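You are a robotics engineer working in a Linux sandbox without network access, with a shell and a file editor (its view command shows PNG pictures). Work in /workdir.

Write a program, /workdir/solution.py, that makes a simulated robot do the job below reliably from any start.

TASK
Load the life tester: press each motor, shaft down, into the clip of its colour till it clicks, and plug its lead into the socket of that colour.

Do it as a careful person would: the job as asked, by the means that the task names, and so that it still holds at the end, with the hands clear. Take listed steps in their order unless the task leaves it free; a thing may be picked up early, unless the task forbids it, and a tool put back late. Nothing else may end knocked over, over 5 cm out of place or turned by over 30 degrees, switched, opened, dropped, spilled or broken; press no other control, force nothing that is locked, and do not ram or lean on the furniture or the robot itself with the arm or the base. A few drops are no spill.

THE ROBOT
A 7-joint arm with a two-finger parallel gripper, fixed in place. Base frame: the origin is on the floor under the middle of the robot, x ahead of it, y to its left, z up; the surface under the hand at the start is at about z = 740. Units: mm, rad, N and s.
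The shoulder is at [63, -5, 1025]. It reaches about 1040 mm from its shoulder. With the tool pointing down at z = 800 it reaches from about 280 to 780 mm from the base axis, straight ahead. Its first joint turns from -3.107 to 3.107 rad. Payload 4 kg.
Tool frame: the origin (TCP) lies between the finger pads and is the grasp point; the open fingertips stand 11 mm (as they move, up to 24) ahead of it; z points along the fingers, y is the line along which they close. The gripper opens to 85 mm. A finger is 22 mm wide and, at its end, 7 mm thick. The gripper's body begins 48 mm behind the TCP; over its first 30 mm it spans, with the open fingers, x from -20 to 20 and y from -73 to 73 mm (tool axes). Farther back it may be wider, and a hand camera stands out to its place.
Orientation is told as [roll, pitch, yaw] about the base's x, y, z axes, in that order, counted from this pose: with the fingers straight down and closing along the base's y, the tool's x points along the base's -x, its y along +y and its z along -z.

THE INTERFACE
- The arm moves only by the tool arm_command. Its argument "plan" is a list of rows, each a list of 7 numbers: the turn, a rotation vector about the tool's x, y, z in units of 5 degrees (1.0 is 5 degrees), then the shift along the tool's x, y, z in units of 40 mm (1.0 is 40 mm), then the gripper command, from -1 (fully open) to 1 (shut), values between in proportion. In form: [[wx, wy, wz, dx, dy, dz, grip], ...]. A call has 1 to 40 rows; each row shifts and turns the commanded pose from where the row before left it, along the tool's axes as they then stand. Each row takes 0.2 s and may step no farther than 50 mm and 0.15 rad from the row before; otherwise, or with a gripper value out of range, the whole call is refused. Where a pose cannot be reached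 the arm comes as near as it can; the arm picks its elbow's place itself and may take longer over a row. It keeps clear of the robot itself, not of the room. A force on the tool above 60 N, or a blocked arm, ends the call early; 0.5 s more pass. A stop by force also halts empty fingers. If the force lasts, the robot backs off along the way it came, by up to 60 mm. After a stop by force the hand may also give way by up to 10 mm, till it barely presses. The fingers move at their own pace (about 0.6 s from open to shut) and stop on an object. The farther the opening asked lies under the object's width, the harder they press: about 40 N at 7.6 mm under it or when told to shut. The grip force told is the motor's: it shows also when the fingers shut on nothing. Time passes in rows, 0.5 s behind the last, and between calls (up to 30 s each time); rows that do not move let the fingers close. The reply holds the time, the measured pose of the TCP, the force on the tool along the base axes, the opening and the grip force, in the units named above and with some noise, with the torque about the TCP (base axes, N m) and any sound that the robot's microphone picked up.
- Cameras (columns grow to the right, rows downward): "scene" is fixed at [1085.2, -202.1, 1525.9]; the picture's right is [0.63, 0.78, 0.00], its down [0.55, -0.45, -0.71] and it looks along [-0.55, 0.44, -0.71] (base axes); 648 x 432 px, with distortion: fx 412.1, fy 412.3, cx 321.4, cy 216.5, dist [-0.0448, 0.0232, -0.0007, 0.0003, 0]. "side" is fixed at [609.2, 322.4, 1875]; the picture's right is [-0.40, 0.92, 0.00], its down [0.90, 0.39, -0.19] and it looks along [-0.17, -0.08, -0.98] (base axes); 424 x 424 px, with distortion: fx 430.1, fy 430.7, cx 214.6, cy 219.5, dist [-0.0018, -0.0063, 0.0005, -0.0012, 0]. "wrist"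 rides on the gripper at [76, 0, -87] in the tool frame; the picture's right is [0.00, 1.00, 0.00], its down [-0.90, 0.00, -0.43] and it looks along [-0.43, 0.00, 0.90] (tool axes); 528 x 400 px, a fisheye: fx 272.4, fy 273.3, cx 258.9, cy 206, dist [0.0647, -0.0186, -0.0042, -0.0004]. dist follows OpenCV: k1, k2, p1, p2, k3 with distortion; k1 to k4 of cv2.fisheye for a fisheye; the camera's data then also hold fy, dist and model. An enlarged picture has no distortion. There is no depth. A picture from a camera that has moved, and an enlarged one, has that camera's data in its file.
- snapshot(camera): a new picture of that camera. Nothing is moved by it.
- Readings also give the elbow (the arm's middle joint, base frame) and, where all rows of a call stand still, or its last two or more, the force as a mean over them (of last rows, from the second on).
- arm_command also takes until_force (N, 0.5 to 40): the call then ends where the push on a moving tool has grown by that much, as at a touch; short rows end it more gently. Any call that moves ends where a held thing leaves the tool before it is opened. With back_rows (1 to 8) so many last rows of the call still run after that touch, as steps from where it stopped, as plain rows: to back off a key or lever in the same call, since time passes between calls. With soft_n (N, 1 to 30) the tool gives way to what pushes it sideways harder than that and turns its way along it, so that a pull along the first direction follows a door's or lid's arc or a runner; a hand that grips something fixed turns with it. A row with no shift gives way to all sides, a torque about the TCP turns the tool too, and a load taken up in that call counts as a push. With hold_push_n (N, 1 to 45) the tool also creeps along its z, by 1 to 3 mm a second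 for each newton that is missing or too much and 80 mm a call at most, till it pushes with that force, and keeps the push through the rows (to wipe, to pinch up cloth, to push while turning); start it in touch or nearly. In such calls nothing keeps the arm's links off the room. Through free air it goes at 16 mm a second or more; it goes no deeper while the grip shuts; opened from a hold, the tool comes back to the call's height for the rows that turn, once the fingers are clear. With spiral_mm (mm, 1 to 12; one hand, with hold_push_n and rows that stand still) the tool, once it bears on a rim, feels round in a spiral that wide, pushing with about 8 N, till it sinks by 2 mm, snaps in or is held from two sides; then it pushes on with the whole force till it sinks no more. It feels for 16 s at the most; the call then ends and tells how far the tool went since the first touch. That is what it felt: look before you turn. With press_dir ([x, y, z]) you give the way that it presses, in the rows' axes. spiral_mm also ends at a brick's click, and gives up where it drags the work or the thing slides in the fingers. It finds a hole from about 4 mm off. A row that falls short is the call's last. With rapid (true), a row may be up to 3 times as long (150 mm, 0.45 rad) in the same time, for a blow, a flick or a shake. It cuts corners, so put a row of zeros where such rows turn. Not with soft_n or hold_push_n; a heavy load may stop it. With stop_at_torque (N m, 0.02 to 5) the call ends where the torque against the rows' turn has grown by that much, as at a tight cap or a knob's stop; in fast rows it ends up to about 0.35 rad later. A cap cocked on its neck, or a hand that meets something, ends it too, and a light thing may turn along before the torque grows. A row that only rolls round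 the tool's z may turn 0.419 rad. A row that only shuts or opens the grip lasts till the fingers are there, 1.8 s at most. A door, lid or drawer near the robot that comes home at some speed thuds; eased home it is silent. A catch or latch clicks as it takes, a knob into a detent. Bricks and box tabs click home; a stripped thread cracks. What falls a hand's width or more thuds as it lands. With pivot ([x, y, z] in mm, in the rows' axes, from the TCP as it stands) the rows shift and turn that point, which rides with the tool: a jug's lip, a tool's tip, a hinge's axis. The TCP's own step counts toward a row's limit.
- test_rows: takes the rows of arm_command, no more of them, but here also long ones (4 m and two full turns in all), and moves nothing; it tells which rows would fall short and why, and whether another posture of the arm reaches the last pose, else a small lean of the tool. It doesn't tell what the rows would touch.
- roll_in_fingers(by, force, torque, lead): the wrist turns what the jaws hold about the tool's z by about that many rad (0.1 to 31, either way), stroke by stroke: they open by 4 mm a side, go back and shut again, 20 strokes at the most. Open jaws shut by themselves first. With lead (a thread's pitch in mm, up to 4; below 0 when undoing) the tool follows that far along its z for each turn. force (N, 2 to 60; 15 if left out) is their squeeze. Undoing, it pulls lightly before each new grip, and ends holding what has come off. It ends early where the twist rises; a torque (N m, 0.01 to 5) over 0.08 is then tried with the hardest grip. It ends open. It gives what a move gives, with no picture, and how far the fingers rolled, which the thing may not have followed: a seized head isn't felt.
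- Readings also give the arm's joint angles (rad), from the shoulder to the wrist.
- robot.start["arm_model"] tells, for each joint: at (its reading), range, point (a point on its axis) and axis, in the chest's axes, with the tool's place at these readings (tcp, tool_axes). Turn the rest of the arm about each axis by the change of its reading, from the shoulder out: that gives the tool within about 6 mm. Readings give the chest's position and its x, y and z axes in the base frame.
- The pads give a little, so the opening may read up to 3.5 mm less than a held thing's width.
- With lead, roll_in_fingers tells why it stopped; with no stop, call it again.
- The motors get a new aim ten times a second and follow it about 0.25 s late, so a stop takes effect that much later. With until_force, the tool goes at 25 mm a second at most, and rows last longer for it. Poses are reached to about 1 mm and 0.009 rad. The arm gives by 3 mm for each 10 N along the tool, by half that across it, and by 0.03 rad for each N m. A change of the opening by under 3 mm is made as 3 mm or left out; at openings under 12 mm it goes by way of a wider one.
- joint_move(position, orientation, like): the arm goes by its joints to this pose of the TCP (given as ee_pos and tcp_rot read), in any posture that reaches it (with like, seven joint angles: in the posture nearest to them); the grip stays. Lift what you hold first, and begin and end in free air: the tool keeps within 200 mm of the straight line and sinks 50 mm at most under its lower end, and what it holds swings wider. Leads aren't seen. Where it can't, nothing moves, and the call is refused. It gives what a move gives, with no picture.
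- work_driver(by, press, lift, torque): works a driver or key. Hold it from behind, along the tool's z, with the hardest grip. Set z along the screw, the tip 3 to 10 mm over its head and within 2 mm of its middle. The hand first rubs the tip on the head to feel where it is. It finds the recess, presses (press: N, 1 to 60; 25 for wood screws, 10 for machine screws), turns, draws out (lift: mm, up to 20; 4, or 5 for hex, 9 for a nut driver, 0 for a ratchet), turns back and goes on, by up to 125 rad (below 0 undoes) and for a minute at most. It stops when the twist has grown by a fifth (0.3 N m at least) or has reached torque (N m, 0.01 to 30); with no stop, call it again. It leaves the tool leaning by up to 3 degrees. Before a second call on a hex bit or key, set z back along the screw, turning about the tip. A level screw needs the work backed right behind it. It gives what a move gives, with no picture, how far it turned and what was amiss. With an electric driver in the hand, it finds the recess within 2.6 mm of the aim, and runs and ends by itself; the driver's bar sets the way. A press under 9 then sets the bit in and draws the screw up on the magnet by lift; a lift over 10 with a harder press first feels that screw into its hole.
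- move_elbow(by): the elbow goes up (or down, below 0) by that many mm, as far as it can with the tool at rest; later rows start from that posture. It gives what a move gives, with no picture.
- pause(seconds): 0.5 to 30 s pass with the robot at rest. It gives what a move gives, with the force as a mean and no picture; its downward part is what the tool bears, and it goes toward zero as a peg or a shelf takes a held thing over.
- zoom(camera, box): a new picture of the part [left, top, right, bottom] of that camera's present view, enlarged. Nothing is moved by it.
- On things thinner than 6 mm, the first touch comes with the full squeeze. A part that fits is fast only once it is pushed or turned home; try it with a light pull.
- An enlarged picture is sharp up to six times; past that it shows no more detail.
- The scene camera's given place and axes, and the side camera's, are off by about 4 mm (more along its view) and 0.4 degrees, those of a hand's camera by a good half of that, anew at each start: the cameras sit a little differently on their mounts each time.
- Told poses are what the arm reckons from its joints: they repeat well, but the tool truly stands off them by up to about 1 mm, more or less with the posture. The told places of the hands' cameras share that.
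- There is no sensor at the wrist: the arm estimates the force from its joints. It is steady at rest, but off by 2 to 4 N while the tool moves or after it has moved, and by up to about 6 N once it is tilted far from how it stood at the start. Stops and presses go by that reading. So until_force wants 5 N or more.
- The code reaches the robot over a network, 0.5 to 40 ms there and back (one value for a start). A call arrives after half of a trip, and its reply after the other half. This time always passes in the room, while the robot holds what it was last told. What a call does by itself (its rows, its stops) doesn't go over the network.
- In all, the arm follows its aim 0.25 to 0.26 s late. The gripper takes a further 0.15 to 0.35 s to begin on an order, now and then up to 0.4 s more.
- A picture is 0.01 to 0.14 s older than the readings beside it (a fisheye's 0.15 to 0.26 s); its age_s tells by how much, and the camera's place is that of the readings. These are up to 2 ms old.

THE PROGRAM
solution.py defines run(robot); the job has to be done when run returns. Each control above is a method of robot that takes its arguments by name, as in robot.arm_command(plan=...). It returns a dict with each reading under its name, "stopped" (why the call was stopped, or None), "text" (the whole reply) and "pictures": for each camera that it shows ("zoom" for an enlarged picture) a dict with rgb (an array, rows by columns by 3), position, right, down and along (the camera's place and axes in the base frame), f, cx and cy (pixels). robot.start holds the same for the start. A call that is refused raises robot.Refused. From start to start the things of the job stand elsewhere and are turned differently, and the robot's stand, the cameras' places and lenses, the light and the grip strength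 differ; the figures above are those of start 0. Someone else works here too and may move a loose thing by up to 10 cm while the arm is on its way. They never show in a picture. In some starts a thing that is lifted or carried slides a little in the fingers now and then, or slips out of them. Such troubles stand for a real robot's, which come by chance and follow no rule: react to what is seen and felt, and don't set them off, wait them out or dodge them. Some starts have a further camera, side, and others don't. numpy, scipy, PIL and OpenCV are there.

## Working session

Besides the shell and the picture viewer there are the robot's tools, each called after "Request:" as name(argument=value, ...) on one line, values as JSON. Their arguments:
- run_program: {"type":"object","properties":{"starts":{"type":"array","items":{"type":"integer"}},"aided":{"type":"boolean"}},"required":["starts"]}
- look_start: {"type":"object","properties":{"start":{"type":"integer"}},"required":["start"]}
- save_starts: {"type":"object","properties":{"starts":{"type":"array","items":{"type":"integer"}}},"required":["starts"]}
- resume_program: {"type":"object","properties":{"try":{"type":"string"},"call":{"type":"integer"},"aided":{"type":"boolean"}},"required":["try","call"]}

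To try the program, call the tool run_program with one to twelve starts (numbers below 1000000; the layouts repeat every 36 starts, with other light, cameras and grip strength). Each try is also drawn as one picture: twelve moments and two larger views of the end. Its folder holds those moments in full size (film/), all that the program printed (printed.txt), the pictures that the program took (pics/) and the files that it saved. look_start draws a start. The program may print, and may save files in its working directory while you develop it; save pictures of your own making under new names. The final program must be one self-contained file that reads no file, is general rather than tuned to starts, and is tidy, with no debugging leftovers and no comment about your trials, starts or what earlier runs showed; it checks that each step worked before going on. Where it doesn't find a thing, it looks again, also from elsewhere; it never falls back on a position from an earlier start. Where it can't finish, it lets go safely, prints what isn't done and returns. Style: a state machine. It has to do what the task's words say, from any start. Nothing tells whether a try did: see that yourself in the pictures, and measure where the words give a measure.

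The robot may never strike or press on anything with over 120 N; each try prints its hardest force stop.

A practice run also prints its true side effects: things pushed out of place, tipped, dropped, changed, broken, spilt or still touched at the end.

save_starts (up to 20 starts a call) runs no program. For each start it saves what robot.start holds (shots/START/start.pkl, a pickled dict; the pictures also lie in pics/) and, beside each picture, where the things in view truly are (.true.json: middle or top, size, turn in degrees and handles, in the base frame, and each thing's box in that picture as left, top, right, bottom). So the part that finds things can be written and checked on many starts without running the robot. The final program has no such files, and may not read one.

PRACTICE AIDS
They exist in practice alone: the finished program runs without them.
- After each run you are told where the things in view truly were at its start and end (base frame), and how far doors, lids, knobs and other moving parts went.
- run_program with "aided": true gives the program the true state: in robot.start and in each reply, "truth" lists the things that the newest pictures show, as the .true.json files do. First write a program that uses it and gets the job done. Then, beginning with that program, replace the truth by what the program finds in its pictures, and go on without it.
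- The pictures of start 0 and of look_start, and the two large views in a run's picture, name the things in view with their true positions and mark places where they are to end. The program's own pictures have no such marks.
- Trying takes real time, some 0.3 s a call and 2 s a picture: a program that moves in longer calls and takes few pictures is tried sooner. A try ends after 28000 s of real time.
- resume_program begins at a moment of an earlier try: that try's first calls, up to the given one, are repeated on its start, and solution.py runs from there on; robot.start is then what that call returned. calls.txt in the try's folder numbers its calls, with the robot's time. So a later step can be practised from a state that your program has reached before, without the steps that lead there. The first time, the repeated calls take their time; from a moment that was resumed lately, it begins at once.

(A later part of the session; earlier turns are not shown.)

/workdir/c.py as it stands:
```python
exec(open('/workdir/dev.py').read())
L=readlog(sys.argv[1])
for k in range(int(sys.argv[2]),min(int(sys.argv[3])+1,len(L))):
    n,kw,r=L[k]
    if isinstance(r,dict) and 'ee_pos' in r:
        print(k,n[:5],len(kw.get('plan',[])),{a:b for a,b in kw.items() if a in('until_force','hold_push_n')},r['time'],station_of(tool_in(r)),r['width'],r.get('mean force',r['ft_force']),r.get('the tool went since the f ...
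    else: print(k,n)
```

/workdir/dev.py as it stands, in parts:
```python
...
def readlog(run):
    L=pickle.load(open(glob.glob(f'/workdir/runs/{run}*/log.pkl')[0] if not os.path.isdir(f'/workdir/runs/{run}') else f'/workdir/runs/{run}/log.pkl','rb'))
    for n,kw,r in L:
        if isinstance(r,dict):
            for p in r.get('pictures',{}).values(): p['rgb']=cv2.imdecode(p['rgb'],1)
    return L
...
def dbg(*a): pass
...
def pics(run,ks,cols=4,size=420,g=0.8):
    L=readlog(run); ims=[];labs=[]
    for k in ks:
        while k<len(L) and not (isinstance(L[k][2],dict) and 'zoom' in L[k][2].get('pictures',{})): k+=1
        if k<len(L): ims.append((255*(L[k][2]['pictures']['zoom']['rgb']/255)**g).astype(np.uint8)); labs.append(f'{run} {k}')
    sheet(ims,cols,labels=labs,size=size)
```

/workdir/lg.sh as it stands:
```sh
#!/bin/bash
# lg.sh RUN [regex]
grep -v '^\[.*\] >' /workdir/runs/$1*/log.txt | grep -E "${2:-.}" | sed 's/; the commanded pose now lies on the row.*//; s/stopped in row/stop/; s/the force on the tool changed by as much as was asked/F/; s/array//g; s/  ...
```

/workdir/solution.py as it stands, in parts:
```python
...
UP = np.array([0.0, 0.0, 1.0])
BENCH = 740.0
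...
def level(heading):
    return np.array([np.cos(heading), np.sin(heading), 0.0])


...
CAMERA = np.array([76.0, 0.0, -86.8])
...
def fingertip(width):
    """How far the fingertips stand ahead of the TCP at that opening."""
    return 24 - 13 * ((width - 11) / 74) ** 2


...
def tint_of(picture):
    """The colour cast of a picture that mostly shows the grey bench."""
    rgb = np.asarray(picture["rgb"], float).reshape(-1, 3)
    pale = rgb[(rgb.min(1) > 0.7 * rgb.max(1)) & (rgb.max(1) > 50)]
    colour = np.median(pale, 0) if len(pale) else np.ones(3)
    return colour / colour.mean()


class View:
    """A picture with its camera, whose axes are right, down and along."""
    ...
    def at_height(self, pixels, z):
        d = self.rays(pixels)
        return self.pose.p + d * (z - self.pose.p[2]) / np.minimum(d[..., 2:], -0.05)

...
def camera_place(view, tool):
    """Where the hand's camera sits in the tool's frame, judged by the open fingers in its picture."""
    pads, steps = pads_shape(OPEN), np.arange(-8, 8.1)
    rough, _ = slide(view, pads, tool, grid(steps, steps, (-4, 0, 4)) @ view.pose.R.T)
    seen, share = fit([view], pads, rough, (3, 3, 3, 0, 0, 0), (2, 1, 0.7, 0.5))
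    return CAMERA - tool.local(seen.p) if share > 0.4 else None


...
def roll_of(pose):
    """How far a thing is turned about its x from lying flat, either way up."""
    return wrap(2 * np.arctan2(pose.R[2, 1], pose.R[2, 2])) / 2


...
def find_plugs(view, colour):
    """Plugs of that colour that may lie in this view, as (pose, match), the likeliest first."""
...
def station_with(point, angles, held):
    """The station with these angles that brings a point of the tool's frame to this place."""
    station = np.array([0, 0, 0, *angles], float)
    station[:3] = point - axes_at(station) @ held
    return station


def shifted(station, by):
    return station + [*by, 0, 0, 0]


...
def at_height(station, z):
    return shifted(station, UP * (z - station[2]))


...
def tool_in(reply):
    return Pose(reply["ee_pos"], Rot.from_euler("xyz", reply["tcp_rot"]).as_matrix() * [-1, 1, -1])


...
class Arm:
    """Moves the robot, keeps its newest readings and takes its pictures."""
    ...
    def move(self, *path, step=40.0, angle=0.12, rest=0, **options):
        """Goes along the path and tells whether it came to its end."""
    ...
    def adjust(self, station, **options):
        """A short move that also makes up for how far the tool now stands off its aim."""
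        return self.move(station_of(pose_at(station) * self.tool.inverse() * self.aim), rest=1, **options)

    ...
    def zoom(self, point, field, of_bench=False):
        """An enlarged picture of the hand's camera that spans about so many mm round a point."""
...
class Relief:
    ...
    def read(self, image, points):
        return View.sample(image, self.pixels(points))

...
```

```bash
cd /workdir && ./lg.sh 024_start2 'SETBACK|FORCED|plug [a-z]* \(|hover.*roll -?[01]\.[1-9]|lead side|touch' 100 | head -70; echo; ./lg.sh 024_start3 'SETBACK|FORCED|plug [a-z]* \(|lead side|touch' 100 | head -90
```

```text
[27] lead side 1.0 1.0
[32] SETBACK red missed 32.0
[35] lead side 1.0 1.0
[82] plug red (([-141.3, 7.2, -62.9]), 0.57, -1.56) 0.9
[85] hover [-0.6 -0.2 -0.1] 747.4 pitch 0.0 roll 1.57 0.75
[93] plug red (([-139.1, -0.4, -64.4]), 0.97, 0.01) 0.93
[116] lead side 0.03 1.0
[135] lead side 0.25 1.0
[182] plug yellow (([-153.1, 3.7, -61.9]), 0.37, 0.92) 0.9
[185] hover [-0.3 0.2 -0.6] 748.5 pitch 0.22 roll 0.94 0.86
[193] plug yellow (([-153.4, 2.6, -61.1]), 0.16, -1.26) 0.94
[207] FORCED back
[217] touch [-32.4 0.8 14.9]
[225] lead side 0.0 1.0
[225] FORCED hoist
[240] plug green (([-88.1, 91.8, -59.6]), 2.92, 1.51) 0.73
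[243] plug green (([-87.6, 91.1, -64.4]), 2.92, -0.05) 0.79
[269] lead side 0.0 1.0
[315] plug green (([-126.5, 34.6, -61.2]), -1.21, 0.77) 0.8
[318] hover [0.2 -1.4 0.3] 748.6 pitch -0.0 roll -0.48 0.66
[322] SETBACK green missed 27.2
[326] plug green (([-127.8, 33.1, -63.1]), -1.2, 0.25) 0.78
[329] hover [-1.1 -0.7 1.1] 748.2 pitch -0.0 roll -0.44 0.67
[341] plug green (([-159.1, 2.9, -61.4]), -0.4, 0.93) 0.78
[344] hover [0.1 -1.5 -0.4] 747.7 pitch -0.01 roll -0.35 0.67
[364] lead side 0.66 1.0
[390] FORCED unload
[396] SETBACK blue dropped 36.4
[400] lead side -0.13 1.0
[418] lead side 0.98 1.0
[464] plug blue (([-107.4, -17.7, -62.6]), -0.81, 1.52) 0.9
[467] hover [-6.3 6.6 1. ] 755.2 pitch -0.39 roll 1.56 0.74
[475] plug blue (([-98.2, -17.9, -61.7]), -0.83, -1.44) 0.71
[478] hover [0.7 -0.4 0.1] 748.2 pitch 0.0 roll 1.3 0.58
[492] plug blue (([-74.8, -8.1, -60.9]), -0.53, -0.34) 0.4
[507] SETBACK blue plug not found 26.9
[519] plug blue (([-78.3, -12. , -60.9]), -0.84, -0.09) 0.45
[531] SETBACK blue plug not found 26.9
[534] lead side 1.0 -0.0
[552] lead side 0.36 -0.0
[598] plug orange (([-139.1, 0.8, -64.8]), -1.06, 0.01) 0.89
[611] FORCED back
[621] touch [-36.6 -0.6 14.2]
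[629] lead side 0.3 -1.0
[647] lead side 0.05 -1.0
[694] plug black (([-159.8, 4.2, -64.1]), 1.2, -0.01) 0.88
[735] SETBACK blue plug not found 26.9
[756] SETBACK blue plug not found 26.9
[777] SETBACK blue plug not found 26.9
[798] SETBACK blue plug not found 26.9
[819] SETBACK blue plug not found 26.9
[840] SETBACK blue plug not found 26.9

[27] lead side 0.01 -1.0
[69] plug black (([-141.6, -16.4, -64.2]), 1.1, -0.0) 0.9
[92] lead side -0.71 -1.0
[110] lead side -0.81 -1.0
[152] plug orange (([-159.6, 24.5, -60.8]), -0.94, 1.05) 0.83
[159] SETBACK orange missed 27.6
[163] plug orange (([-159.9, 24.2, -62.8]), -0.95, -0.3) 0.79
[178] plug orange (([-169. , -7.4, -62.9]), -0.44, -1.56) 0.91
[189] plug orange (([-167.4, -0.7, -62.2]), -0.31, 1.56) 0.95
[200] plug orange (([-169.8, -6. , -60.8]), -0.41, -1.46) 0.94
[207] SETBACK orange plug on edge 0.0
[211] plug orange (([-170.3, -12.2, -63. ]), -0.36, -1.54) 0.92
[222] SETBACK orange moved again 26.7
[226] lead side 1.0 -1.0
[252] FORCED unload
[258] SETBACK blue dropped 36.4
[262] lead side -1.0 -1.0
[280] lead side -0.71 -1.0
[322] plug blue (([-159.8, 4.4, -63.5]), -0.34, 1.57) 0.79
[333] plug blue (([-163.9, 1.6, -64.3]), -0.27, 0.08) 0.93
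[340] SETBACK blue missed 27.2
[344] plug blue (([-163.2, 1.1, -64.2]), -0.27, 0.04) 0.9
[359] plug blue (([-160.6, 0. , -61.2]), -0.0, 1.27) 0.93
[379] lead side 1.0 -1.0
[379] FORCED hoist
[400] plug green (([43. , 236.2, -64.6]), 2.71, 0.0) 0.94
[424] lead side 0.39 -1.0
[438] SETBACK green moved again 38.4
[442] lead side 0.43 -1.0
[484] plug green (([-175. , -4.5, -63. ]), 0.78, 1.55) 0.92
[495] plug green (([-180.9, 0.3, -62.9]), 0.73, 1.53) 0.91
[506] plug green (([-178.5, -3.1, -62.7]), 0.58, 1.55) 0.9
[513] SETBACK green plug on edge 0.0
[517] plug green (([-175.4, -6.3, -62.7]), 0.59, 1.56) 0.86
[532] plug green (([-170.3, -7.4, -62.8]), 0.58, 1.55) 0.85
[539] SETBACK green plug on edge 0.0
[543] lead side -1.0 1.0
[585] plug yellow (([-155.7, -5.7, -62.6]), 0.32, -1.56) 0.9
[596] plug yellow (([-177.4, -9.8, -64.5]), 0.17, 0.0) 0.91
[609] FORCED back
[619] touch [-35.3 0.3 14.8]
[627] lead side 0.22 1.0
[647] lead side 0.0 1.0
[689] plug red (([-116.7, 37.6, -59.2]), -0.96, -1.56) 0.85
[700] plug red (([-103.8, 43.6, -59.5]), -1.13, 1.2) 0.76
[711] plug red (([-100.8, 45.6, -62.9]), -1.6, 0.16) 0.89
[718] SETBACK red missed 27.2
[722] plug red (([-102.7, 45.1, -62.4]), -1.59, 0.2) 0.87
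[737] plug red (([-159. , 1.9, -61.3]), -0.43, 0.86) 0.85
[766] plug orange (([-165.6, 2.8, -62.8]), -0.3, -1.55) 0.9
[773] SETBACK orange plug on edge 0.0
[777] plug orange (([-165.9, 9. , -62.7]), -0.34, -1.56) 0.9
[784] SETBACK orange plug on edge 0.0
[788] plug orange (([-163.8, 15.1, -63. ]), -0.37, -1.55) 0.88
[795] SETBACK orange plug on edge 0.0
[799] plug green (([-175.5, -2.1, -63.1]), 0.6, 1.56) 0.92
[806] SETBACK green plug on edge 0.0
[810] plug green (([-181.2, 6.9, -62.7]), 0.58, 1.53) 0.91
[817] SETBACK green plug on edge 0.0
[821] plug green (([-176.1, 0.4, -62.7]), 0.57, 1.55) 0.89
[832] SETBACK green moved again 26.7
[836] plug orange (([-167. , 10.7, -62.6]), -0.5, -1.56) 0.91
[847] SETBACK orange moved again 26.7
[851] plug orange (([-166.2, 1.8, -62.6]), -0.27, -1.55) 0.9
[858] SETBACK orange plug on edge 0.0
[862] plug orange (([-168.4, -3.9, -63. ]), -0.4, -1.56) 0.88
[869] SETBACK orange plug on edge 0.0
[873] plug green (([-170.6, -6.3, -63. ]), 0.53, 1.57) 0.89
[880] SETBACK green plug on edge 0.0
[884] plug green (([-173.5, -6.4, -64.3]), 0.54, 0.0) 0.9
```

```bash
cd /workdir && cat p.py mkex.py ex8.py; python p.py 024_start10 91 94 102 105 113 116
```

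```text
exec(open('/workdir/dev.py').read())
ks=[int(k) for k in sys.argv[2:]]
pics(sys.argv[1],ks,cols=min(len(ks),4),size=440)
exec(open('/workdir/dev.py').read())
w=load(int(sys.argv[2]))['pictures']['wrist']; WR={k:np.asarray(w[k]).tolist() for k in ('f','fy','cx','cy','dist','model')}
s=''.join(open(f).read() for f in sorted(glob.glob('src/[a-f]_*.py')))+f'\nWR={WR!r}\n'+open(sys.argv[1]).read()+open('src/z_log.py').read()
open('solution.py','w').write(s)
def run(robot):
    robot.start['pictures']={'wrist':dict(rgb=np.zeros((400,528,3),np.uint8),position=[0,0,0],right=[1,0,0],down=[0,1,0],along=[0,0,1],**WR)}
    A=Arm(robot); A.camera=np.array([72.81,0.25,-89.46]); A.opening=27
    hover=A.station; last=[A.tool.p*[1,1,0]+UP*746]
    def see():
        v=A.zoom(last[0],130)
        f=find_plugs(v,'black')
        dbg([(q.p,round(q.heading,2),round(roll_of(q),2),round(m,2)) for q,m in f]); last[0]=f[0][0].p
        return f[0][0]
    for how,sign in (('flat',-1),('flat',1),('corner',-1),('corner',1)):
        plug=see()
        if abs(roll_of(plug))<0.3:
            robot.pause(seconds=5); plug=see()
            break
        mid=plug([-10,0,0]); side=sign*level(plug.heading+np.pi/2)
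        base=np.array([*mid[:2],BENCH]); h=plug.heading+np.pi
        if how=='flat': pts=[base+side*y+UP*z for y,z in zip(np.linspace(-3,23,9),[11,11,11,11,11,11,10.5,9.5,8.5])]
        else: pts=[base+side*(5+6.3+16*np.sin(a))+UP*(16*np.cos(a)-4) for a in np.linspace(-0.35,0.9,9)]
        arc=[station_with(p,(h,0,0),[0,0,fingertip(0)]) for p in pts]
        A.opening=0
        A.move(shifted(arc[0],UP*15),rest=4)
        A.adjust(arc[0],until_force=12); dbg(how,A.tool.p-arc[0][:3],A.force)
        for k in (2,4,6,8):
            A.move(*arc[k-1:k+1],step=2); dbg('  tip z',round(A.tool.p[2]-fingertip(0)-BENCH,1),'lag',round((A.tool.p-arc[k][:3])@side,1),'F',round(A.force@side,1),A.force[2])
        A.zoom(base,70)
        A.move(shifted(A.station,UP*8),step=2)
        A.opening=36
        A.move(at_height(shifted(A.station,-8*side),hover[2]),rest=3)
    see()
```

View /workdir/tmp/a.png

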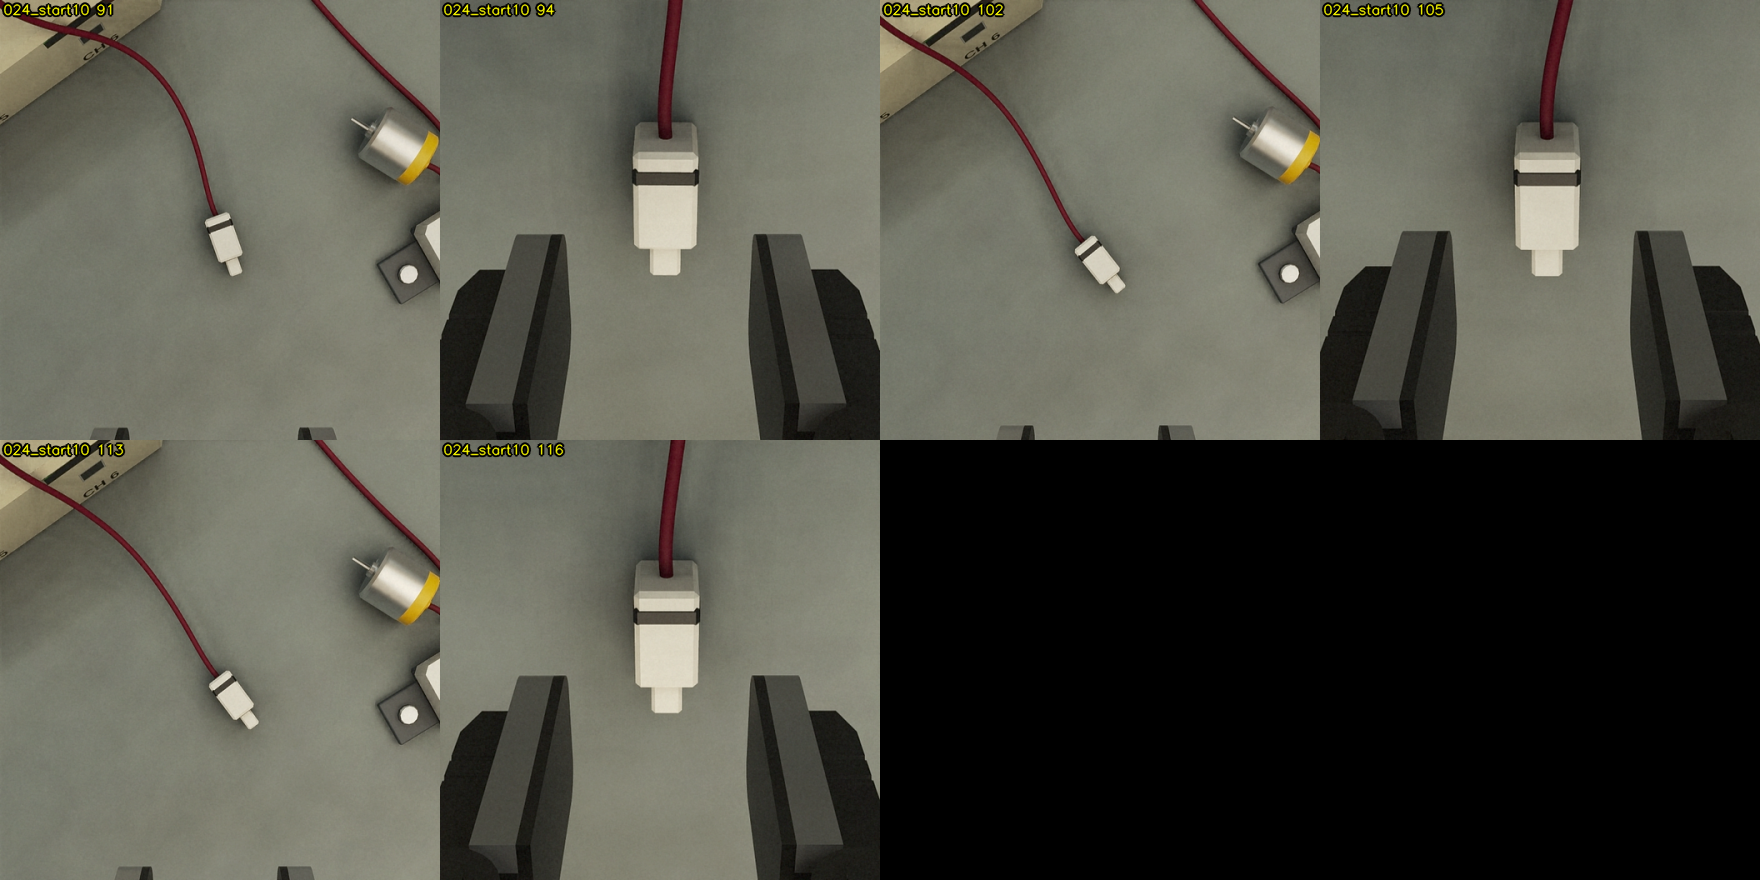

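```bash
cd /workdir && cat src/b_shapes.py; python c.py 024_start10 94 99; python c.py 024_start10 554 562
```

```text
# ---------------------------------------------------------------- shapes of things

def block(x, y, z, bevel=0.0):
    """The corners of a box with the given ranges and bevelled edges."""
    corners = np.array(list(product(sorted(x), sorted(y), sorted(z))), float)
    inward = np.sign(corners.mean(0) - corners)
    return np.concatenate([corners + bevel * inward * (1 - keep) for keep in np.eye(3)])


def lathe(profile, axis=0, sides=32):
    """The corners of a turned part, from (place along the axis, radius) pairs."""
    a = np.arange(sides) * 2 * np.pi / sides
    rings = [np.stack([0 * a + s, r * np.cos(a), r * np.sin(a)], 1) for s, r in profile]
    return np.roll(np.concatenate(rings), axis, 1)


class Shape:
    """A thing made of convex parts, each with the name of its paint."""

    def __init__(self, *parts, spacing=1.5):
        self.parts, self.spacing = parts, spacing
        self.paints = np.array([paint for paint, _ in parts] + ["air"])
        self.hulls = [ConvexHull(corners) for _, corners in parts]
        self.planes = [np.unique(hull.equations.round(6), axis=0) for hull in self.hulls]

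    @cached_property
    def edges(self):
        """Points along all edges, and the edges' directions there."""
        points, ways = [], []
        for hull in self.hulls:
            for face, k in product(range(len(hull.simplices)), range(3)):
                other = hull.neighbors[face, k]
                if face < other and hull.equations[face, :3] @ hull.equations[other, :3] < 0.9999:
                    a, b = hull.points[np.delete(hull.simplices[face], k)]
                    n = max(1, round(np.linalg.norm(b - a) / self.spacing))
                    points += [a + (b - a) * (i + 0.5) / n for i in range(n)]
                    ways += [b - a] * n
        return np.array(points), np.array(ways)

    def cast(self, eye, points):
        """The paint first met from the eye toward each point, and at what share of the way."""
        depths = []
        for planes in self.planes:
            slope = (points - eye) @ planes[:, :3].T + 1e-12
            share = -(planes[:, :3] @ eye + planes[:, 3]) / slope
            enter, leave = np.where(slope < 0, share, 0).max(1), np.where(slope > 0, share, np.inf).min(1)
            depths.append(np.where(enter < leave, enter, np.inf))
        depths = np.array(depths + [np.full(len(points), 1e6)])
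        return self.paints[depths.argmin(0)], depths.min(0)

    def outline(self, eye):
        """The visible borders between paints: points, directions across, and the paints on both sides."""
        points, ways = self.edges
        across = unit(np.cross(ways, points - eye))
        (a, depth_a), (b, depth_b) = (self.cast(eye, points + side * across) for side in (0.03, -0.03))
        keep = (a != b) & (np.minimum(depth_a, depth_b) > 1 - 1.5 / np.linalg.norm(eye))
        return points[keep], across[keep], a[keep], b[keep]


# A motor's x runs from the middle of its cap's back to the shaft; a plug's from its shoulder to the nose.
MOTOR_RADIUS, MOTOR_BODY = 12.3, 27.0
PLUG_WIDTH, PLUG_HEIGHT, PLUG_NOSE = 15.0, 12.0, 8.0


@cache
def motor_shape(colour):
    return Shape((colour, lathe([(0, 11.7), (0.7, 12.4), (6, 12.4)])),
                 ("metal", lathe([(6, 12.2), (25.7, 12.2), (MOTOR_BODY, 10.9)])),
                 ("metal", lathe([(MOTOR_BODY, 1), (38, 1)], sides=8)),
                 ("lead", lathe([(-10, 1.3), (-3, 1.3)], sides=8)))


@cache
def plug_shape(colour):
    return Shape(("white", block((-21, 0), (-7.5, 7.5), (-6, 6), 1)),
                 ("white", block((-1, PLUG_NOSE), (-4.5, 4.5), (-3.05, 3.05), 0.75)),
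                 (colour, block((-17.4, -14.6), (-7.55, 7.55), (-6.05, 6.05))),
                 ("lead", lathe([(-28, 1.3), (-21, 1.3)], sides=8)), spacing=1.0)


def motor_bulk(pose, margin=0.0):
    return pose(block((-margin, MOTOR_BODY + margin), *[(-MOTOR_RADIUS - margin, MOTOR_RADIUS + margin)] * 2))


def plug_bulk(pose, margin=0.0):
    return pose(block((-21 - margin, PLUG_NOSE + margin), *[(-PLUG_WIDTH / 2 - margin, PLUG_WIDTH / 2 + margin)] * 2))


# The tester's x runs from its sockets to its back, and its origin is in the middle of the clips' rims.
PITCH, RIM_HEIGHT, CLIP_HEIGHT, CLIP_RADIUS = 62.0, 70.5, 20.5, 17.83
FACE, SOCKET_HEIGHT = -40.0, 27.5
# How high a cap stands over the rim with the motor home, and with it loose in the clip's mouth.
CAP_HOME, CAP_LOOSE = 18.5, 20.5
SLOTS = PITCH * (2.5 - np.arange(6))
CLIP = lathe([(-CLIP_HEIGHT, CLIP_RADIUS), (-0.7, CLIP_RADIUS), (0, CLIP_RADIUS - 0.7)], axis=2)
CASE = ((FACE, 80.0), (-188.5, 188.5), (-RIM_HEIGHT, -CLIP_HEIGHT))


def clips_shape(colours, places):
    return Shape(*((colour, CLIP + [0, y, 0]) for colour, y in zip(colours, places)), spacing=2.5)


def stood(height):
    """The pose in a clip's frame of a motor whose cap is so high."""
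    return Pose(UP * height, turn([0, np.pi / 2, 0]))


@cache
def loaded_shape(colour, height):
    return Shape((colour, CLIP), *((paint, stood(height)(corners)) for paint, corners in motor_shape(colour).parts[:2]))


def socket_shape(colour):
    """A socket's opening, at the origin, and the stripe above it."""
    return Shape(("black", block((0, 0.02), (-5.2, 5.2), (-3.67, 3.67))),
                 (colour, block((0, 0.02), (-18, 18), (14.2, 20.1))), spacing=0.7)


CAMERA = np.array([76.0, 0.0, -86.8])
CAMERA_AXES = np.array([[0, 1, 0], unit([-0.904, 0, -0.427]), unit([-0.427, 0, 0.904])]).T
OPEN = 85.0
PAD_TIP = [(-11, -4), (-8.6, -0.5), (0, 0), (8.6, -0.5), (11, -4)]


def fingertip(width):
    """How far the fingertips stand ahead of the TCP at that opening."""
    return 24 - 13 * ((width - 11) / 74) ** 2


def hand_boxes(width):
    """The hand as boxes (x, y and z ranges) in the tool's frame: the pads first, the camera and wrist last."""
    tip, gap = fingertip(width), width / 2
    finger = [(11, gap, gap + 7.5, tip - 38, tip), (8, gap + 1, gap + 13, tip - 38, tip - 9),
              (14, gap + 2, gap + 22, tip - 58, tip - 30), (20, gap + 1, gap + 33, -78, tip - 50)]
    boxes = [((-x, x), sorted((side * y0, side * y1)), (z0, z1)) for x, y0, y1, z0, z1 in finger for side in (-1, 1)]
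    return np.array(boxes + [((-20, 20), (-gap - 1, gap + 1), (-78, min(tip - 66, -48))), ((-38, 38), (-48, 48), (-165, -78)),
                             ((-60, -30), (-30, 30), (-135, -92)), ((58, 94), (-18, 18), (-140, -70)),
                             ((-48, 80), (-48, 48), (-290, -138))])


@cache
def pads_shape(width):
    """The finger pads: their inner faces are dark, and their rims paler."""
    side = [(-11, -37.3), *PAD_TIP, (11, -37.3)]
    parts = [(paint, np.array([(x, sign * (width / 2 + y), fingertip(width) + z) for x, z in side for y in ys]))
             for paint, ys in (("black", (-0.02, 0)), ("metal", (0, 6.3))) for sign in (-1, 1)]
    return Shape(*parts, spacing=1.0)


@cache
def hand_points(width):
    """Points all over the hand, in the tool's frame."""
    clouds = [pads_shape(width).edges[0][::3]]
    for k, box in enumerate(hand_boxes(width)[2:]):
        cloud = grid(*(np.linspace(low, high, 2 + int((high - low) / (5 if k < 4 else 11))) for low, high in box))
        clouds.append(cloud[(np.isclose(cloud, box[:, 0]) | np.isclose(cloud, box[:, 1])).any(1)])
    return np.concatenate(clouds)
94 zoom
95 arm_c 5 {} 189.8 [649.6  136.8  789.6    0.57   0.    -0.  ] 0.0 [0.61, 0.77, -0.01]   
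96 arm_c 2 {'until_force': 14} 191.1 [649.8  136.5  779.1    0.57  -0.01   0.01] 0.0 [-0.9, -0.2, 6.6]   
97 arm_c 16 {} 194.8 [659.2  121.9  770.3    0.57   0.    -0.  ] 0.0 [-0.9, 0.3, 1.5]   
98 arm_c 5 {} 196.4 [658.8  122.1  794.5    0.57   0.    -0.  ] 0.0 [0.7, -0.6, -1.8]   
99 arm_c 4 {'until_force': 10} 202.3 [658.6  122.3  929.9    0.57   0.    -0.  ] 26.8 [0.1, 0.7, -1.0]   
554 zoom
555 joint 0 {} 1219.0 [523.6  251.6  930.5    0.4   -0.    -0.02] 36.1 [-0.8, 0.8, -0.1]   
556 arm_c 5 {} 1220.5 [523.4  252.2  811.1    0.4   -0.    -0.02] 26.8 [-0.11, -0.19, -0.96]   
557 zoom
558 arm_c 5 {} 1222.2 [520.  243.2 790.3   0.4   0.   -0. ] 0.0 [-1.94, -0.24, -1.72]   
559 arm_c 2 {'until_force': 14} 1223.5 [520.3 243.3 779.    0.4   0.   -0. ] 0.0 [-3.9, -0.6, 9.4]   
560 arm_c 16 {} 1227.2 [527.1 227.1 770.3   0.4   0.   -0. ] 0.0 [-0.3, -0.6, 1.9]   
561 arm_c 5 {} 1228.7 [526.6 226.5 794.7   0.4   0.   -0. ] 0.0 [-0.7, 0.6, -1.0]   
562 arm_c 4 {'until_force': 10} 1234.7 [526.9 226.5 930.5   0.4   0.   -0. ] 26.8 [-1.8, 0.7, -0.4]   
```

```bash
cd /workdir && cat src/d_find.py; cat dev.py
```

```text
# ---------------------------------------------------------------- finding things

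def camera_place(view, tool):
    """Where the hand's camera sits in the tool's frame, judged by the open fingers in its picture."""
    pads, steps = pads_shape(OPEN), np.arange(-8, 8.1)
    rough, _ = slide(view, pads, tool, grid(steps, steps, (-4, 0, 4)) @ view.pose.R.T)
    seen, share = fit([view], pads, rough, (3, 3, 3, 0, 0, 0), (2, 1, 0.7, 0.5))
    return CAMERA - tool.local(seen.p) if share > 0.4 else None


def clip_row(view):
    """The clips that stand in a row in this view: the row's direction, and their places by colour."""
    marks = [(colour, place) for colour in COLOURS
             for place, _ in view.blobs(view.paint(colour) > 0.5, BENCH + RIM_HEIGHT - 8, 450, 1900)]
    best, row = 2.0, None
    for (colour_a, a), (colour_b, b) in combinations(marks, 2):
        span = np.linalg.norm(b - a)
        steps = round(span / PITCH)
        if colour_a == colour_b or not 1 <= steps <= 5 or abs(span - steps * PITCH) > 12:
            continue
        members, score = {}, 0.0
        for colour, place in marks:
            k = round((place - a) @ (b - a) / span ** 2 * steps)
            miss = np.linalg.norm(place - a - (b - a) * k / steps)
            if 0 <= k <= steps and miss < 10 and colour not in members:
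                members[colour] = place
                score += 1 - miss / 30
        if score > best:
            best, row = score, (unit(b - a), members)
    return row


def rough_tester(row):
    """The pose of the middle of a row of clips, facing the robot."""
    along, members = row
    middle = np.mean(list(members.values()), 0)
    back = np.cross(along, UP)
    return upright([*middle[:2], BENCH + RIM_HEIGHT], heading_of(back * np.sign(back @ middle)))


def best_matches(view, shape, anchor, places):
    """The best level pose of a shape with its anchor point at one of these places, and the best that faces the other way."""
    middle, turns = places.mean(0), [turn(UP * heading) for heading in np.arange(24) * np.pi / 12]
    matches = sorted((slide(view, shape, Pose(middle - R @ anchor, R), places - middle, gap=1.4) for R in turns),
                     key=lambda one: -one[1])
    reverse = next(one for one in matches if one[0].R[:, 0] @ matches[0][0].R[:, 0] < -0.5)
    return [pose for pose, match in (matches[0], reverse) if match > max(0.2, 0.6 * matches[0][1])]


def match_of(view, shape, pose, gap=0.9):
    return slide(view, shape, pose, np.zeros((1, 3)), gap)[1]


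def roll_of(pose):
    """How far a thing is turned about its x from lying flat, either way up."""
    return wrap(2 * np.arctan2(pose.R[2, 1], pose.R[2, 2])) / 2


def resting(view, shape, pose):
    """The pose moved along the line of sight till the thing just touches the bench."""
    ray = pose.p - view.pose.p
    lowest = min(pose(corners)[:, 2].min() for _, corners in shape.parts)
    return Pose(pose.p + ray * (BENCH - lowest) / ray[2], pose.R)


def settle_motor(view, shape, pose):
    """Fits a motor that lies about level on the bench, and gives its match."""
    pose, _ = fit([view], shape, pose, (3, 3, 0.3, 0, 0.01, 0.15), (3, 2, 1.2))
    pose, _ = fit([view], shape, pose, (2, 2, 1.5, 0, 0.04, 0.05), (1.2, 0.8))
    return pose, match_of(view, shape, pose)


def settle_plug(view, shape, pose):
    """Fits a plug that its lead may hold on any edge, and gives its match."""
    fits = []
    for roll, pitch in product(np.arange(4) * np.pi / 4, (0, 0.3)):
        R = Rot.from_euler("ZYX", [pose.heading, pitch, roll]).as_matrix()
        guess = resting(view, shape, Pose(pose([-10, 0, 0]) + 10 * R[:, 0], R))
        guess, _ = fit([view], shape, guess, (2, 2, 2, 0.15, 0.1, 0.1), (2.5, 1.5, 1))
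        guess, share = fit([view], shape, resting(view, shape, guess), (1, 1, 1, 0.2, 0.1, 0.1), (1, 0.6))
        fits.append((share + match_of(view, shape, guess, 0.4), guess))
    pose = max(fits, key=lambda one: one[0])[1]
    return pose, match_of(view, shape, pose)


def spots(view, pixels, z, spacing=1.5):
    """The places of these pixels at that height, thinned out."""
    return np.unique((view.at_height(pixels, z)[:, :2] / spacing).round(), axis=0) @ np.eye(2, 3) * spacing + UP * z


def find_motors(view, colour):
    """Motors of that colour that may lie in this view, as (pose, match), the likeliest first."""
    mask = np.uint8(view.paint(colour) > 0.55)
    if colour == "black":
        mask &= cv2.dilate(np.uint8(view.paint("lead") > 0.5), view.disc(26))
    shape, found = motor_shape(colour), []
    for _, pixels in view.blobs(cv2.erode(mask, view.disc(3)), BENCH + MOTOR_RADIUS, 6, 900):
        places = spots(view, pixels, BENCH + MOTOR_RADIUS)
        near = (places[:, None] + grid((-1.5, 0, 1.5), (-1.5, 0, 1.5))).reshape(-1, 3)
        poses = best_matches(view, shape, [3, 0, 0], np.unique(near, axis=0))
        found += sorted((settle_motor(view, shape, pose) for pose in poses), key=lambda one: -one[1])[:1]
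    return sorted(found, key=lambda one: -one[1])


def find_plugs(view, colour):
    """Plugs of that colour that may lie in this view, as (pose, match), the likeliest first."""
    white = cv2.morphologyEx(np.uint8(view.paint("white") > 0.5), cv2.MORPH_CLOSE, view.disc(5))
    band = np.uint8(view.paint(colour) > (0.05 if colour == "black" else 0.3)) & white
    shape, found = plug_shape(colour), []
    for place, _ in view.blobs(cv2.morphologyEx(band, cv2.MORPH_OPEN, view.disc(1.2)), BENCH + PLUG_HEIGHT, 8, 120):
        places = place + grid(np.arange(-9, 9.1, 1.5), np.arange(-9, 9.1, 1.5), [-PLUG_HEIGHT / 2])
        found += [settle_plug(view, shape, pose) for pose in best_matches(view, shape, [-16, 0, 0], places)]
    return sorted(found, key=lambda one: -one[1])


def refind(view, shape, pose, settle):
    """A lying thing close to where it was seen before, and its match."""
    steps = np.arange(-10, 10.1)
    return settle(view, shape, slide(view, shape, pose, grid(steps, steps))[0])


def in_clip(view, colour, clip):
    """The pose of a clip with its motor in it, and the match."""
    steps, fits = np.arange(-4, 4.1), []
    for height in (CAP_HOME, CAP_LOOSE):
        shape = loaded_shape(colour, height)
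        pose, share = fit([view], shape, slide(view, shape, clip, grid(steps, steps))[0], (1.5, 1.5, 0.5, 0, 0, 0), (2, 1, 0.7))
        fits.append((pose, (share + match_of(view, shape, pose, 0.4)) / 2))
    return max(fits, key=lambda one: one[1])


def in_socket(view, colour, socket):
    """How far a plug stands out of its socket, and the match."""
    plug, match = slide(view, plug_shape(colour), socket, grid(np.arange(-9, 2, 0.25), (-1, 0, 1)) @ socket.R.T, gap=0.5)
    return -socket.local(plug.p)[0], match


def in_fingers(view, shape, held):
    """The pose in the tool's frame of a held thing that may have slid or swung, if it can be made out."""
    def rated(pose, doubt):
        pose, share = fit([view], shape, pose, doubt, (1.5, 1, 0.6))
        return share + match_of(view, shape, pose, 0.5), share, view.tool.inverse() * pose

    unmoved = rated(view.tool * held, (0.7, 0.3, 0.7, 0, 0.01, 0.005))
    steps, contact = np.arange(-12, 12.1), Pose([0, 0, fingertip(view.width) - 6], np.eye(3))
    shifts = grid(steps, [0], steps) @ view.tool.R.T
    swung = [view.tool * contact.nudged([0, 0, 0, 0, pitch, 0]) * contact.inverse() * held
             for pitch in np.linspace(-1.5, 1.5, 21)]
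    guesses = sorted((slide(view, shape, pose, shifts, gap=0.6) for pose in swung), key=lambda guess: -guess[1])
    moved = max((rated(pose, (2, 0.3, 2, 0, 0.1, 0.01)) for pose, _ in guesses[:5]), key=lambda one: one[0])
    dbg('in_fingers', np.array(unmoved[:2]) * 10, np.array(moved[:2]) * 10, held.local(moved[2].p), round(float((held.R.T @ moved[2].R)[2, 0]), 2))  #dbg
    if moved[0] > unmoved[0] + 0.15:
        return moved[2] if moved[1] > 0.55 else None
    return unmoved[2] if unmoved[1] > 0.35 else None

import pickle, glob, os, sys, json, time
from PIL import Image
for _f in sorted(glob.glob('/workdir/src/[a-y]_*.py')): exec(compile(open(_f).read(),_f,'exec'))
np.set_printoptions(precision=2,suppress=True,linewidth=200)
LAY=list(range(16))+[52]+list(range(17,36))
def load(s): return pickle.load(open(f'/workdir/shots/{s}/start.pkl','rb'))
def tool_of(r): return Pose(r['ee_pos'],Rot.from_euler('xyz',r['tcp_rot']).as_matrix()@np.diag([-1.,1,-1]))
def img(v,g=0.8): return (255*v.rgb**g).astype(np.uint8).copy()
def show(v,shape,pose,im=None,col=(255,0,255),k=1):
    im=img(v) if im is None else im
    pts=seen_outline(v,shape,pose)[0]
    for u in v.project(pose(pts)) if len(pts) else []:
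        cv2.circle(im,tuple(np.round(((u+.5)*k-.5)*16).astype(int)),12,col,-1,cv2.LINE_AA,4)
    return im
def sheet(ims, cols, path='/workdir/tmp/a.png', labels=None, size=None):
    if size: ims=[cv2.resize(i,(size,int(size*i.shape[0]/i.shape[1])),interpolation=cv2.INTER_AREA) for i in ims]
    h=max(i.shape[0] for i in ims); w=max(i.shape[1] for i in ims)
    rows=(len(ims)+cols-1)//cols
    out=np.zeros((rows*h,cols*w,3),np.uint8)
    for k,i in enumerate(ims):
        r,c=divmod(k,cols); out[r*h:r*h+i.shape[0],c*w:c*w+i.shape[1]]=i
        if labels is not None:
            for col,t in (((0,0,0),3),((255,255,0),1)): cv2.putText(out,str(labels[k]),(c*w+3,r*h+14),cv2.FONT_HERSHEY_SIMPLEX,0.45,col,t,cv2.LINE_AA)
    Image.fromarray(out).save(path)
def readlog(run):
    L=pickle.load(open(glob.glob(f'/workdir/runs/{run}*/log.pkl')[0] if not os.path.isdir(f'/workdir/runs/{run}') else f'/workdir/runs/{run}/log.pkl','rb'))
    for n,kw,r in L:
        if isinstance(r,dict):
            for p in r.get('pictures',{}).values(): p['rgb']=cv2.imdecode(p['rgb'],1)
    return L
def views(L):
    st=L[0][2]; T=tool_in(st); cam=camera_place(View(st['pictures']['wrist'],T(CAMERA)),T); out=[]; tint=None
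    for k,(n,kw,r) in enumerate(L):
        if not isinstance(r,dict): continue
        if 'ee_pos' in r: last=r
        if n=='zoom' and kw['camera']=='wrist':
            tint=tint_of(r['pictures']['zoom']) if tint is None else tint
            T=tool_in(last); v=View(r['pictures']['zoom'],T(cam),T,last['width'],tint); v.k=k; v.truth=r.get('truth'); out.append(v)
    return out
def dbg(*a): pass
def keep(*a): pass
def pics(run,ks,cols=4,size=420,g=0.8):
    L=readlog(run); ims=[];labs=[]
    for k in ks:
        while k<len(L) and not (isinstance(L[k][2],dict) and 'zoom' in L[k][2].get('pictures',{})): k+=1
        if k<len(L): ims.append((255*(L[k][2]['pictures']['zoom']['rgb']/255)**g).astype(np.uint8)); labs.append(f'{run} {k}')
    sheet(ims,cols,labels=labs,size=size)
```

```bash
cd /workdir && cat > ex9.py <<'EOF'
def run(robot):
    robot.start['pictures']={'wrist':dict(rgb=np.zeros((400,528,3),np.uint8),position=[0,0,0],right=[1,0,0],down=[0,1,0],along=[0,0,1],**WR)}
    A=Arm(robot); A.camera=np.array(CAM); A.opening=27; A.tints=[TINT]
    hover=A.station; last=[A.tool.p*[1,1,0]+UP*746]
    def see():
        v=A.zoom(last[0],130)
        f=find_plugs(v,COL)
        dbg([(q.p,round(q.heading,2),round(roll_of(q),2),round(m,2)) for q,m in f]); last[0]=f[0][0].p
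        return f[0][0]
    for how,sign in (('corner',1),('corner',-1)):
        plug=see()
        if abs(roll_of(plug))<0.3:
            robot.pause(seconds=5); plug=see()
            break
        mid=plug([-10,0,0]); side=sign*level(plug.heading+np.pi/2)
        base=np.array([*mid[:2],BENCH]); h=plug.heading+np.pi
        pts=[base+side*(5+6.3+16*np.sin(a))+UP*(16*np.cos(a)-4) for a in np.linspace(-0.35,0.9,9)]
        arc=[station_with(p,(h,0,0),[0,0,fingertip(0)]) for p in pts]
        A.opening=0
        A.move(shifted(arc[0],UP*15),rest=4)
        A.adjust(arc[0],until_force=14); dbg(how,A.tool.p-arc[0][:3],A.force)
        A.zoom(base,60)
        for k in (2,4,6,8):
            A.move(*arc[k-1:k+1],step=2); dbg('  tip z',round(A.tool.p[2]-fingertip(0)-BENCH,1),'lag',round((A.tool.p-arc[k][:3])@side,1),'F',round(A.force@side,1),A.force[2])
            A.zoom(base,60)
        A.move(shifted(A.station,UP*25),step=5)
        A.opening=36
        A.move(at_height(shifted(A.station,-8*side),hover[2]),rest=3)
    see()
EOF
cat > mkex.py <<'EOF'
# mkex.py EX.py RUN COLOUR [extra python]
exec(open('/workdir/dev.py').read())
L=readlog(sys.argv[2]); st=L[0][2]; w=st['pictures']['wrist']; WR={k:np.asarray(w[k]).tolist() for k in ('f','fy','cx','cy','dist','model')}
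T=tool_in(st); cam=camera_place(View(w,T(CAMERA)),T)
z=[r['pictures']['zoom'] for n,kw,r in L if n=='zoom'][:8]
s=''.join(open(f).read() for f in sorted(glob.glob('src/[a-f]_*.py')))+f'\nWR={WR!r}\nCAM={cam.tolist()}\nTINT=np.array({np.median([tint_of(p) for p in z],0).tolist()})\nCOL={sys.argv[3]!r}\n'+' '.join(sys.argv[4:])+'\n'+open(sys.argv[1]).read()+open('src/z_log.py').read()
open('solution.py','w').write(s)
EOF
python mkex.py ex9.py 024_start10 black; sed -n 90,96p runs/024_start10/calls.txt | cut -c1-150
```

```text
90 183.7 s arm_command
91 183.7 s zoom
92 186.6 s joint_move
93 188.1 s arm_command
94 188.1 s zoom
95 189.8 s arm_command
96 191.1 s arm_command
```

Request:
resume_program(try="024_start10", call=93, aided=true)

```text
start 10: the program ran to its end; ended at 212 s after 29 calls; force stops 0; side effects: none; picture: runs/025_start10/film.png
truly, at the start (base frame, mm): motor lead middle [438.0, 462.0, 745.0]; red test motor middle [492.0, 417.0, 752.0], turned -172.0 degrees; red-banded plug middle [406.0, 568.0, 746.0], turned -45.0 degrees; motor lead middle [757.0, 111.0, 743.0]; yellow test motor middle [706.0, 79.0, 752.0], turned 162.0 degrees; yellow-banded plug middle [833.0, 208.0, 746.0], turned -38.0 degrees; motor lead middle [393.0, 476.0, 743.0]; green test motor middle [343.0, 441.0, 752.0], turned 142.0 degrees; green-banded plug middle [474.0, 568.0, 746.0], turned -22.0 degrees; motor lead middle [833.0, 42.0, 745.0]; blue test motor middle [805.0, -1.0, 752.0], turned 29.0 degrees; blue-banded plug middle [917.0, 126.0, 746.0], turned -62.0 degrees; motor lead middle [344.0, 390.0, 751.0]; orange test motor middle [379.0, 266.0, 752.0], turned 15.0 degrees; orange-banded plug middle [309.0, 499.0, 746.0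], turned -44.0 degrees; motor lead middle [762.0, 122.0, 747.0]
truly, at the end (base frame, mm): motor lead middle [438.0, 462.0, 745.0]; red test motor middle [492.0, 417.0, 752.0], turned -172.0 degrees; red-banded plug middle [406.0, 568.0, 746.0], turned -45.0 degrees; motor lead middle [754.0, 112.0, 743.0]; yellow test motor middle [706.0, 79.0, 752.0], turned 162.0 degrees; yellow-banded plug middle [833.0, 208.0, 746.0], turned -42.0 degrees; motor lead middle [393.0, 476.0, 743.0]; green test motor middle [343.0, 441.0, 752.0], turned 142.0 degrees; green-banded plug middle [474.0, 568.0, 746.0], turned -22.0 degrees; motor lead middle [833.0, 42.0, 745.0]; blue test motor middle [805.0, -1.0, 752.0], turned 29.0 degrees; blue-banded plug middle [917.0, 126.0, 746.0], turned -62.0 degrees; motor lead middle [344.0, 390.0, 751.0]; orange test motor middle [379.0, 266.0, 752.0], turned 15.0 degrees; orange-banded plug middle [309.0, 499.0, 746.0], turned -44.0 degrees; motor lead middle [699.0, 213.0, 793.0]
calls 30 setbacks []
```

```bash
cd /workdir && cat runs/025_start10/log.txt | cut -c1-150; python - <<'EOF'
exec(open('dev.py').read())
L=readlog('025'); ks=[k for k,(n,_,_) in enumerate(L) if n=='zoom']
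pics('025',ks,cols=6,size=300)
EOF
```

```text
[1] [(array([638.1, 136.7, 748. ]), -2.58, 1.57, 0.7)]
[3] corner [0.4 0.1 4.1] [-3.2 -0.2  6.6]
[5]   tip z 15.7 lag 0.9 F -0.8 4.6
[7]   tip z 14.4 lag 1.7 F 0.2 2.3
[9]   tip z 11.6 lag 2.0 F -0.0 3.2
[11]   tip z 6.6 lag 0.2 F -0.1 -1.1
[15] [(array([630. , 135.3, 748.7]), -2.18, 1.42, 0.57)]
[17] corner [ 0.2 -0.2  4.2] [-2.3  0.5  7.4]
[19]   tip z 16.1 lag -2.3 F 0.1 4.1
[21]   tip z 16.3 lag -1.8 F 0.8 7.5
[23]   tip z 9.6 lag -0.8 F 1.7 -1.5
[25]   tip z 6.7 lag -0.3 F 0.4 -0.4
[29] [(array([630.1, 129.7, 749.5]), -2.33, -1.19, 0.68)]
```

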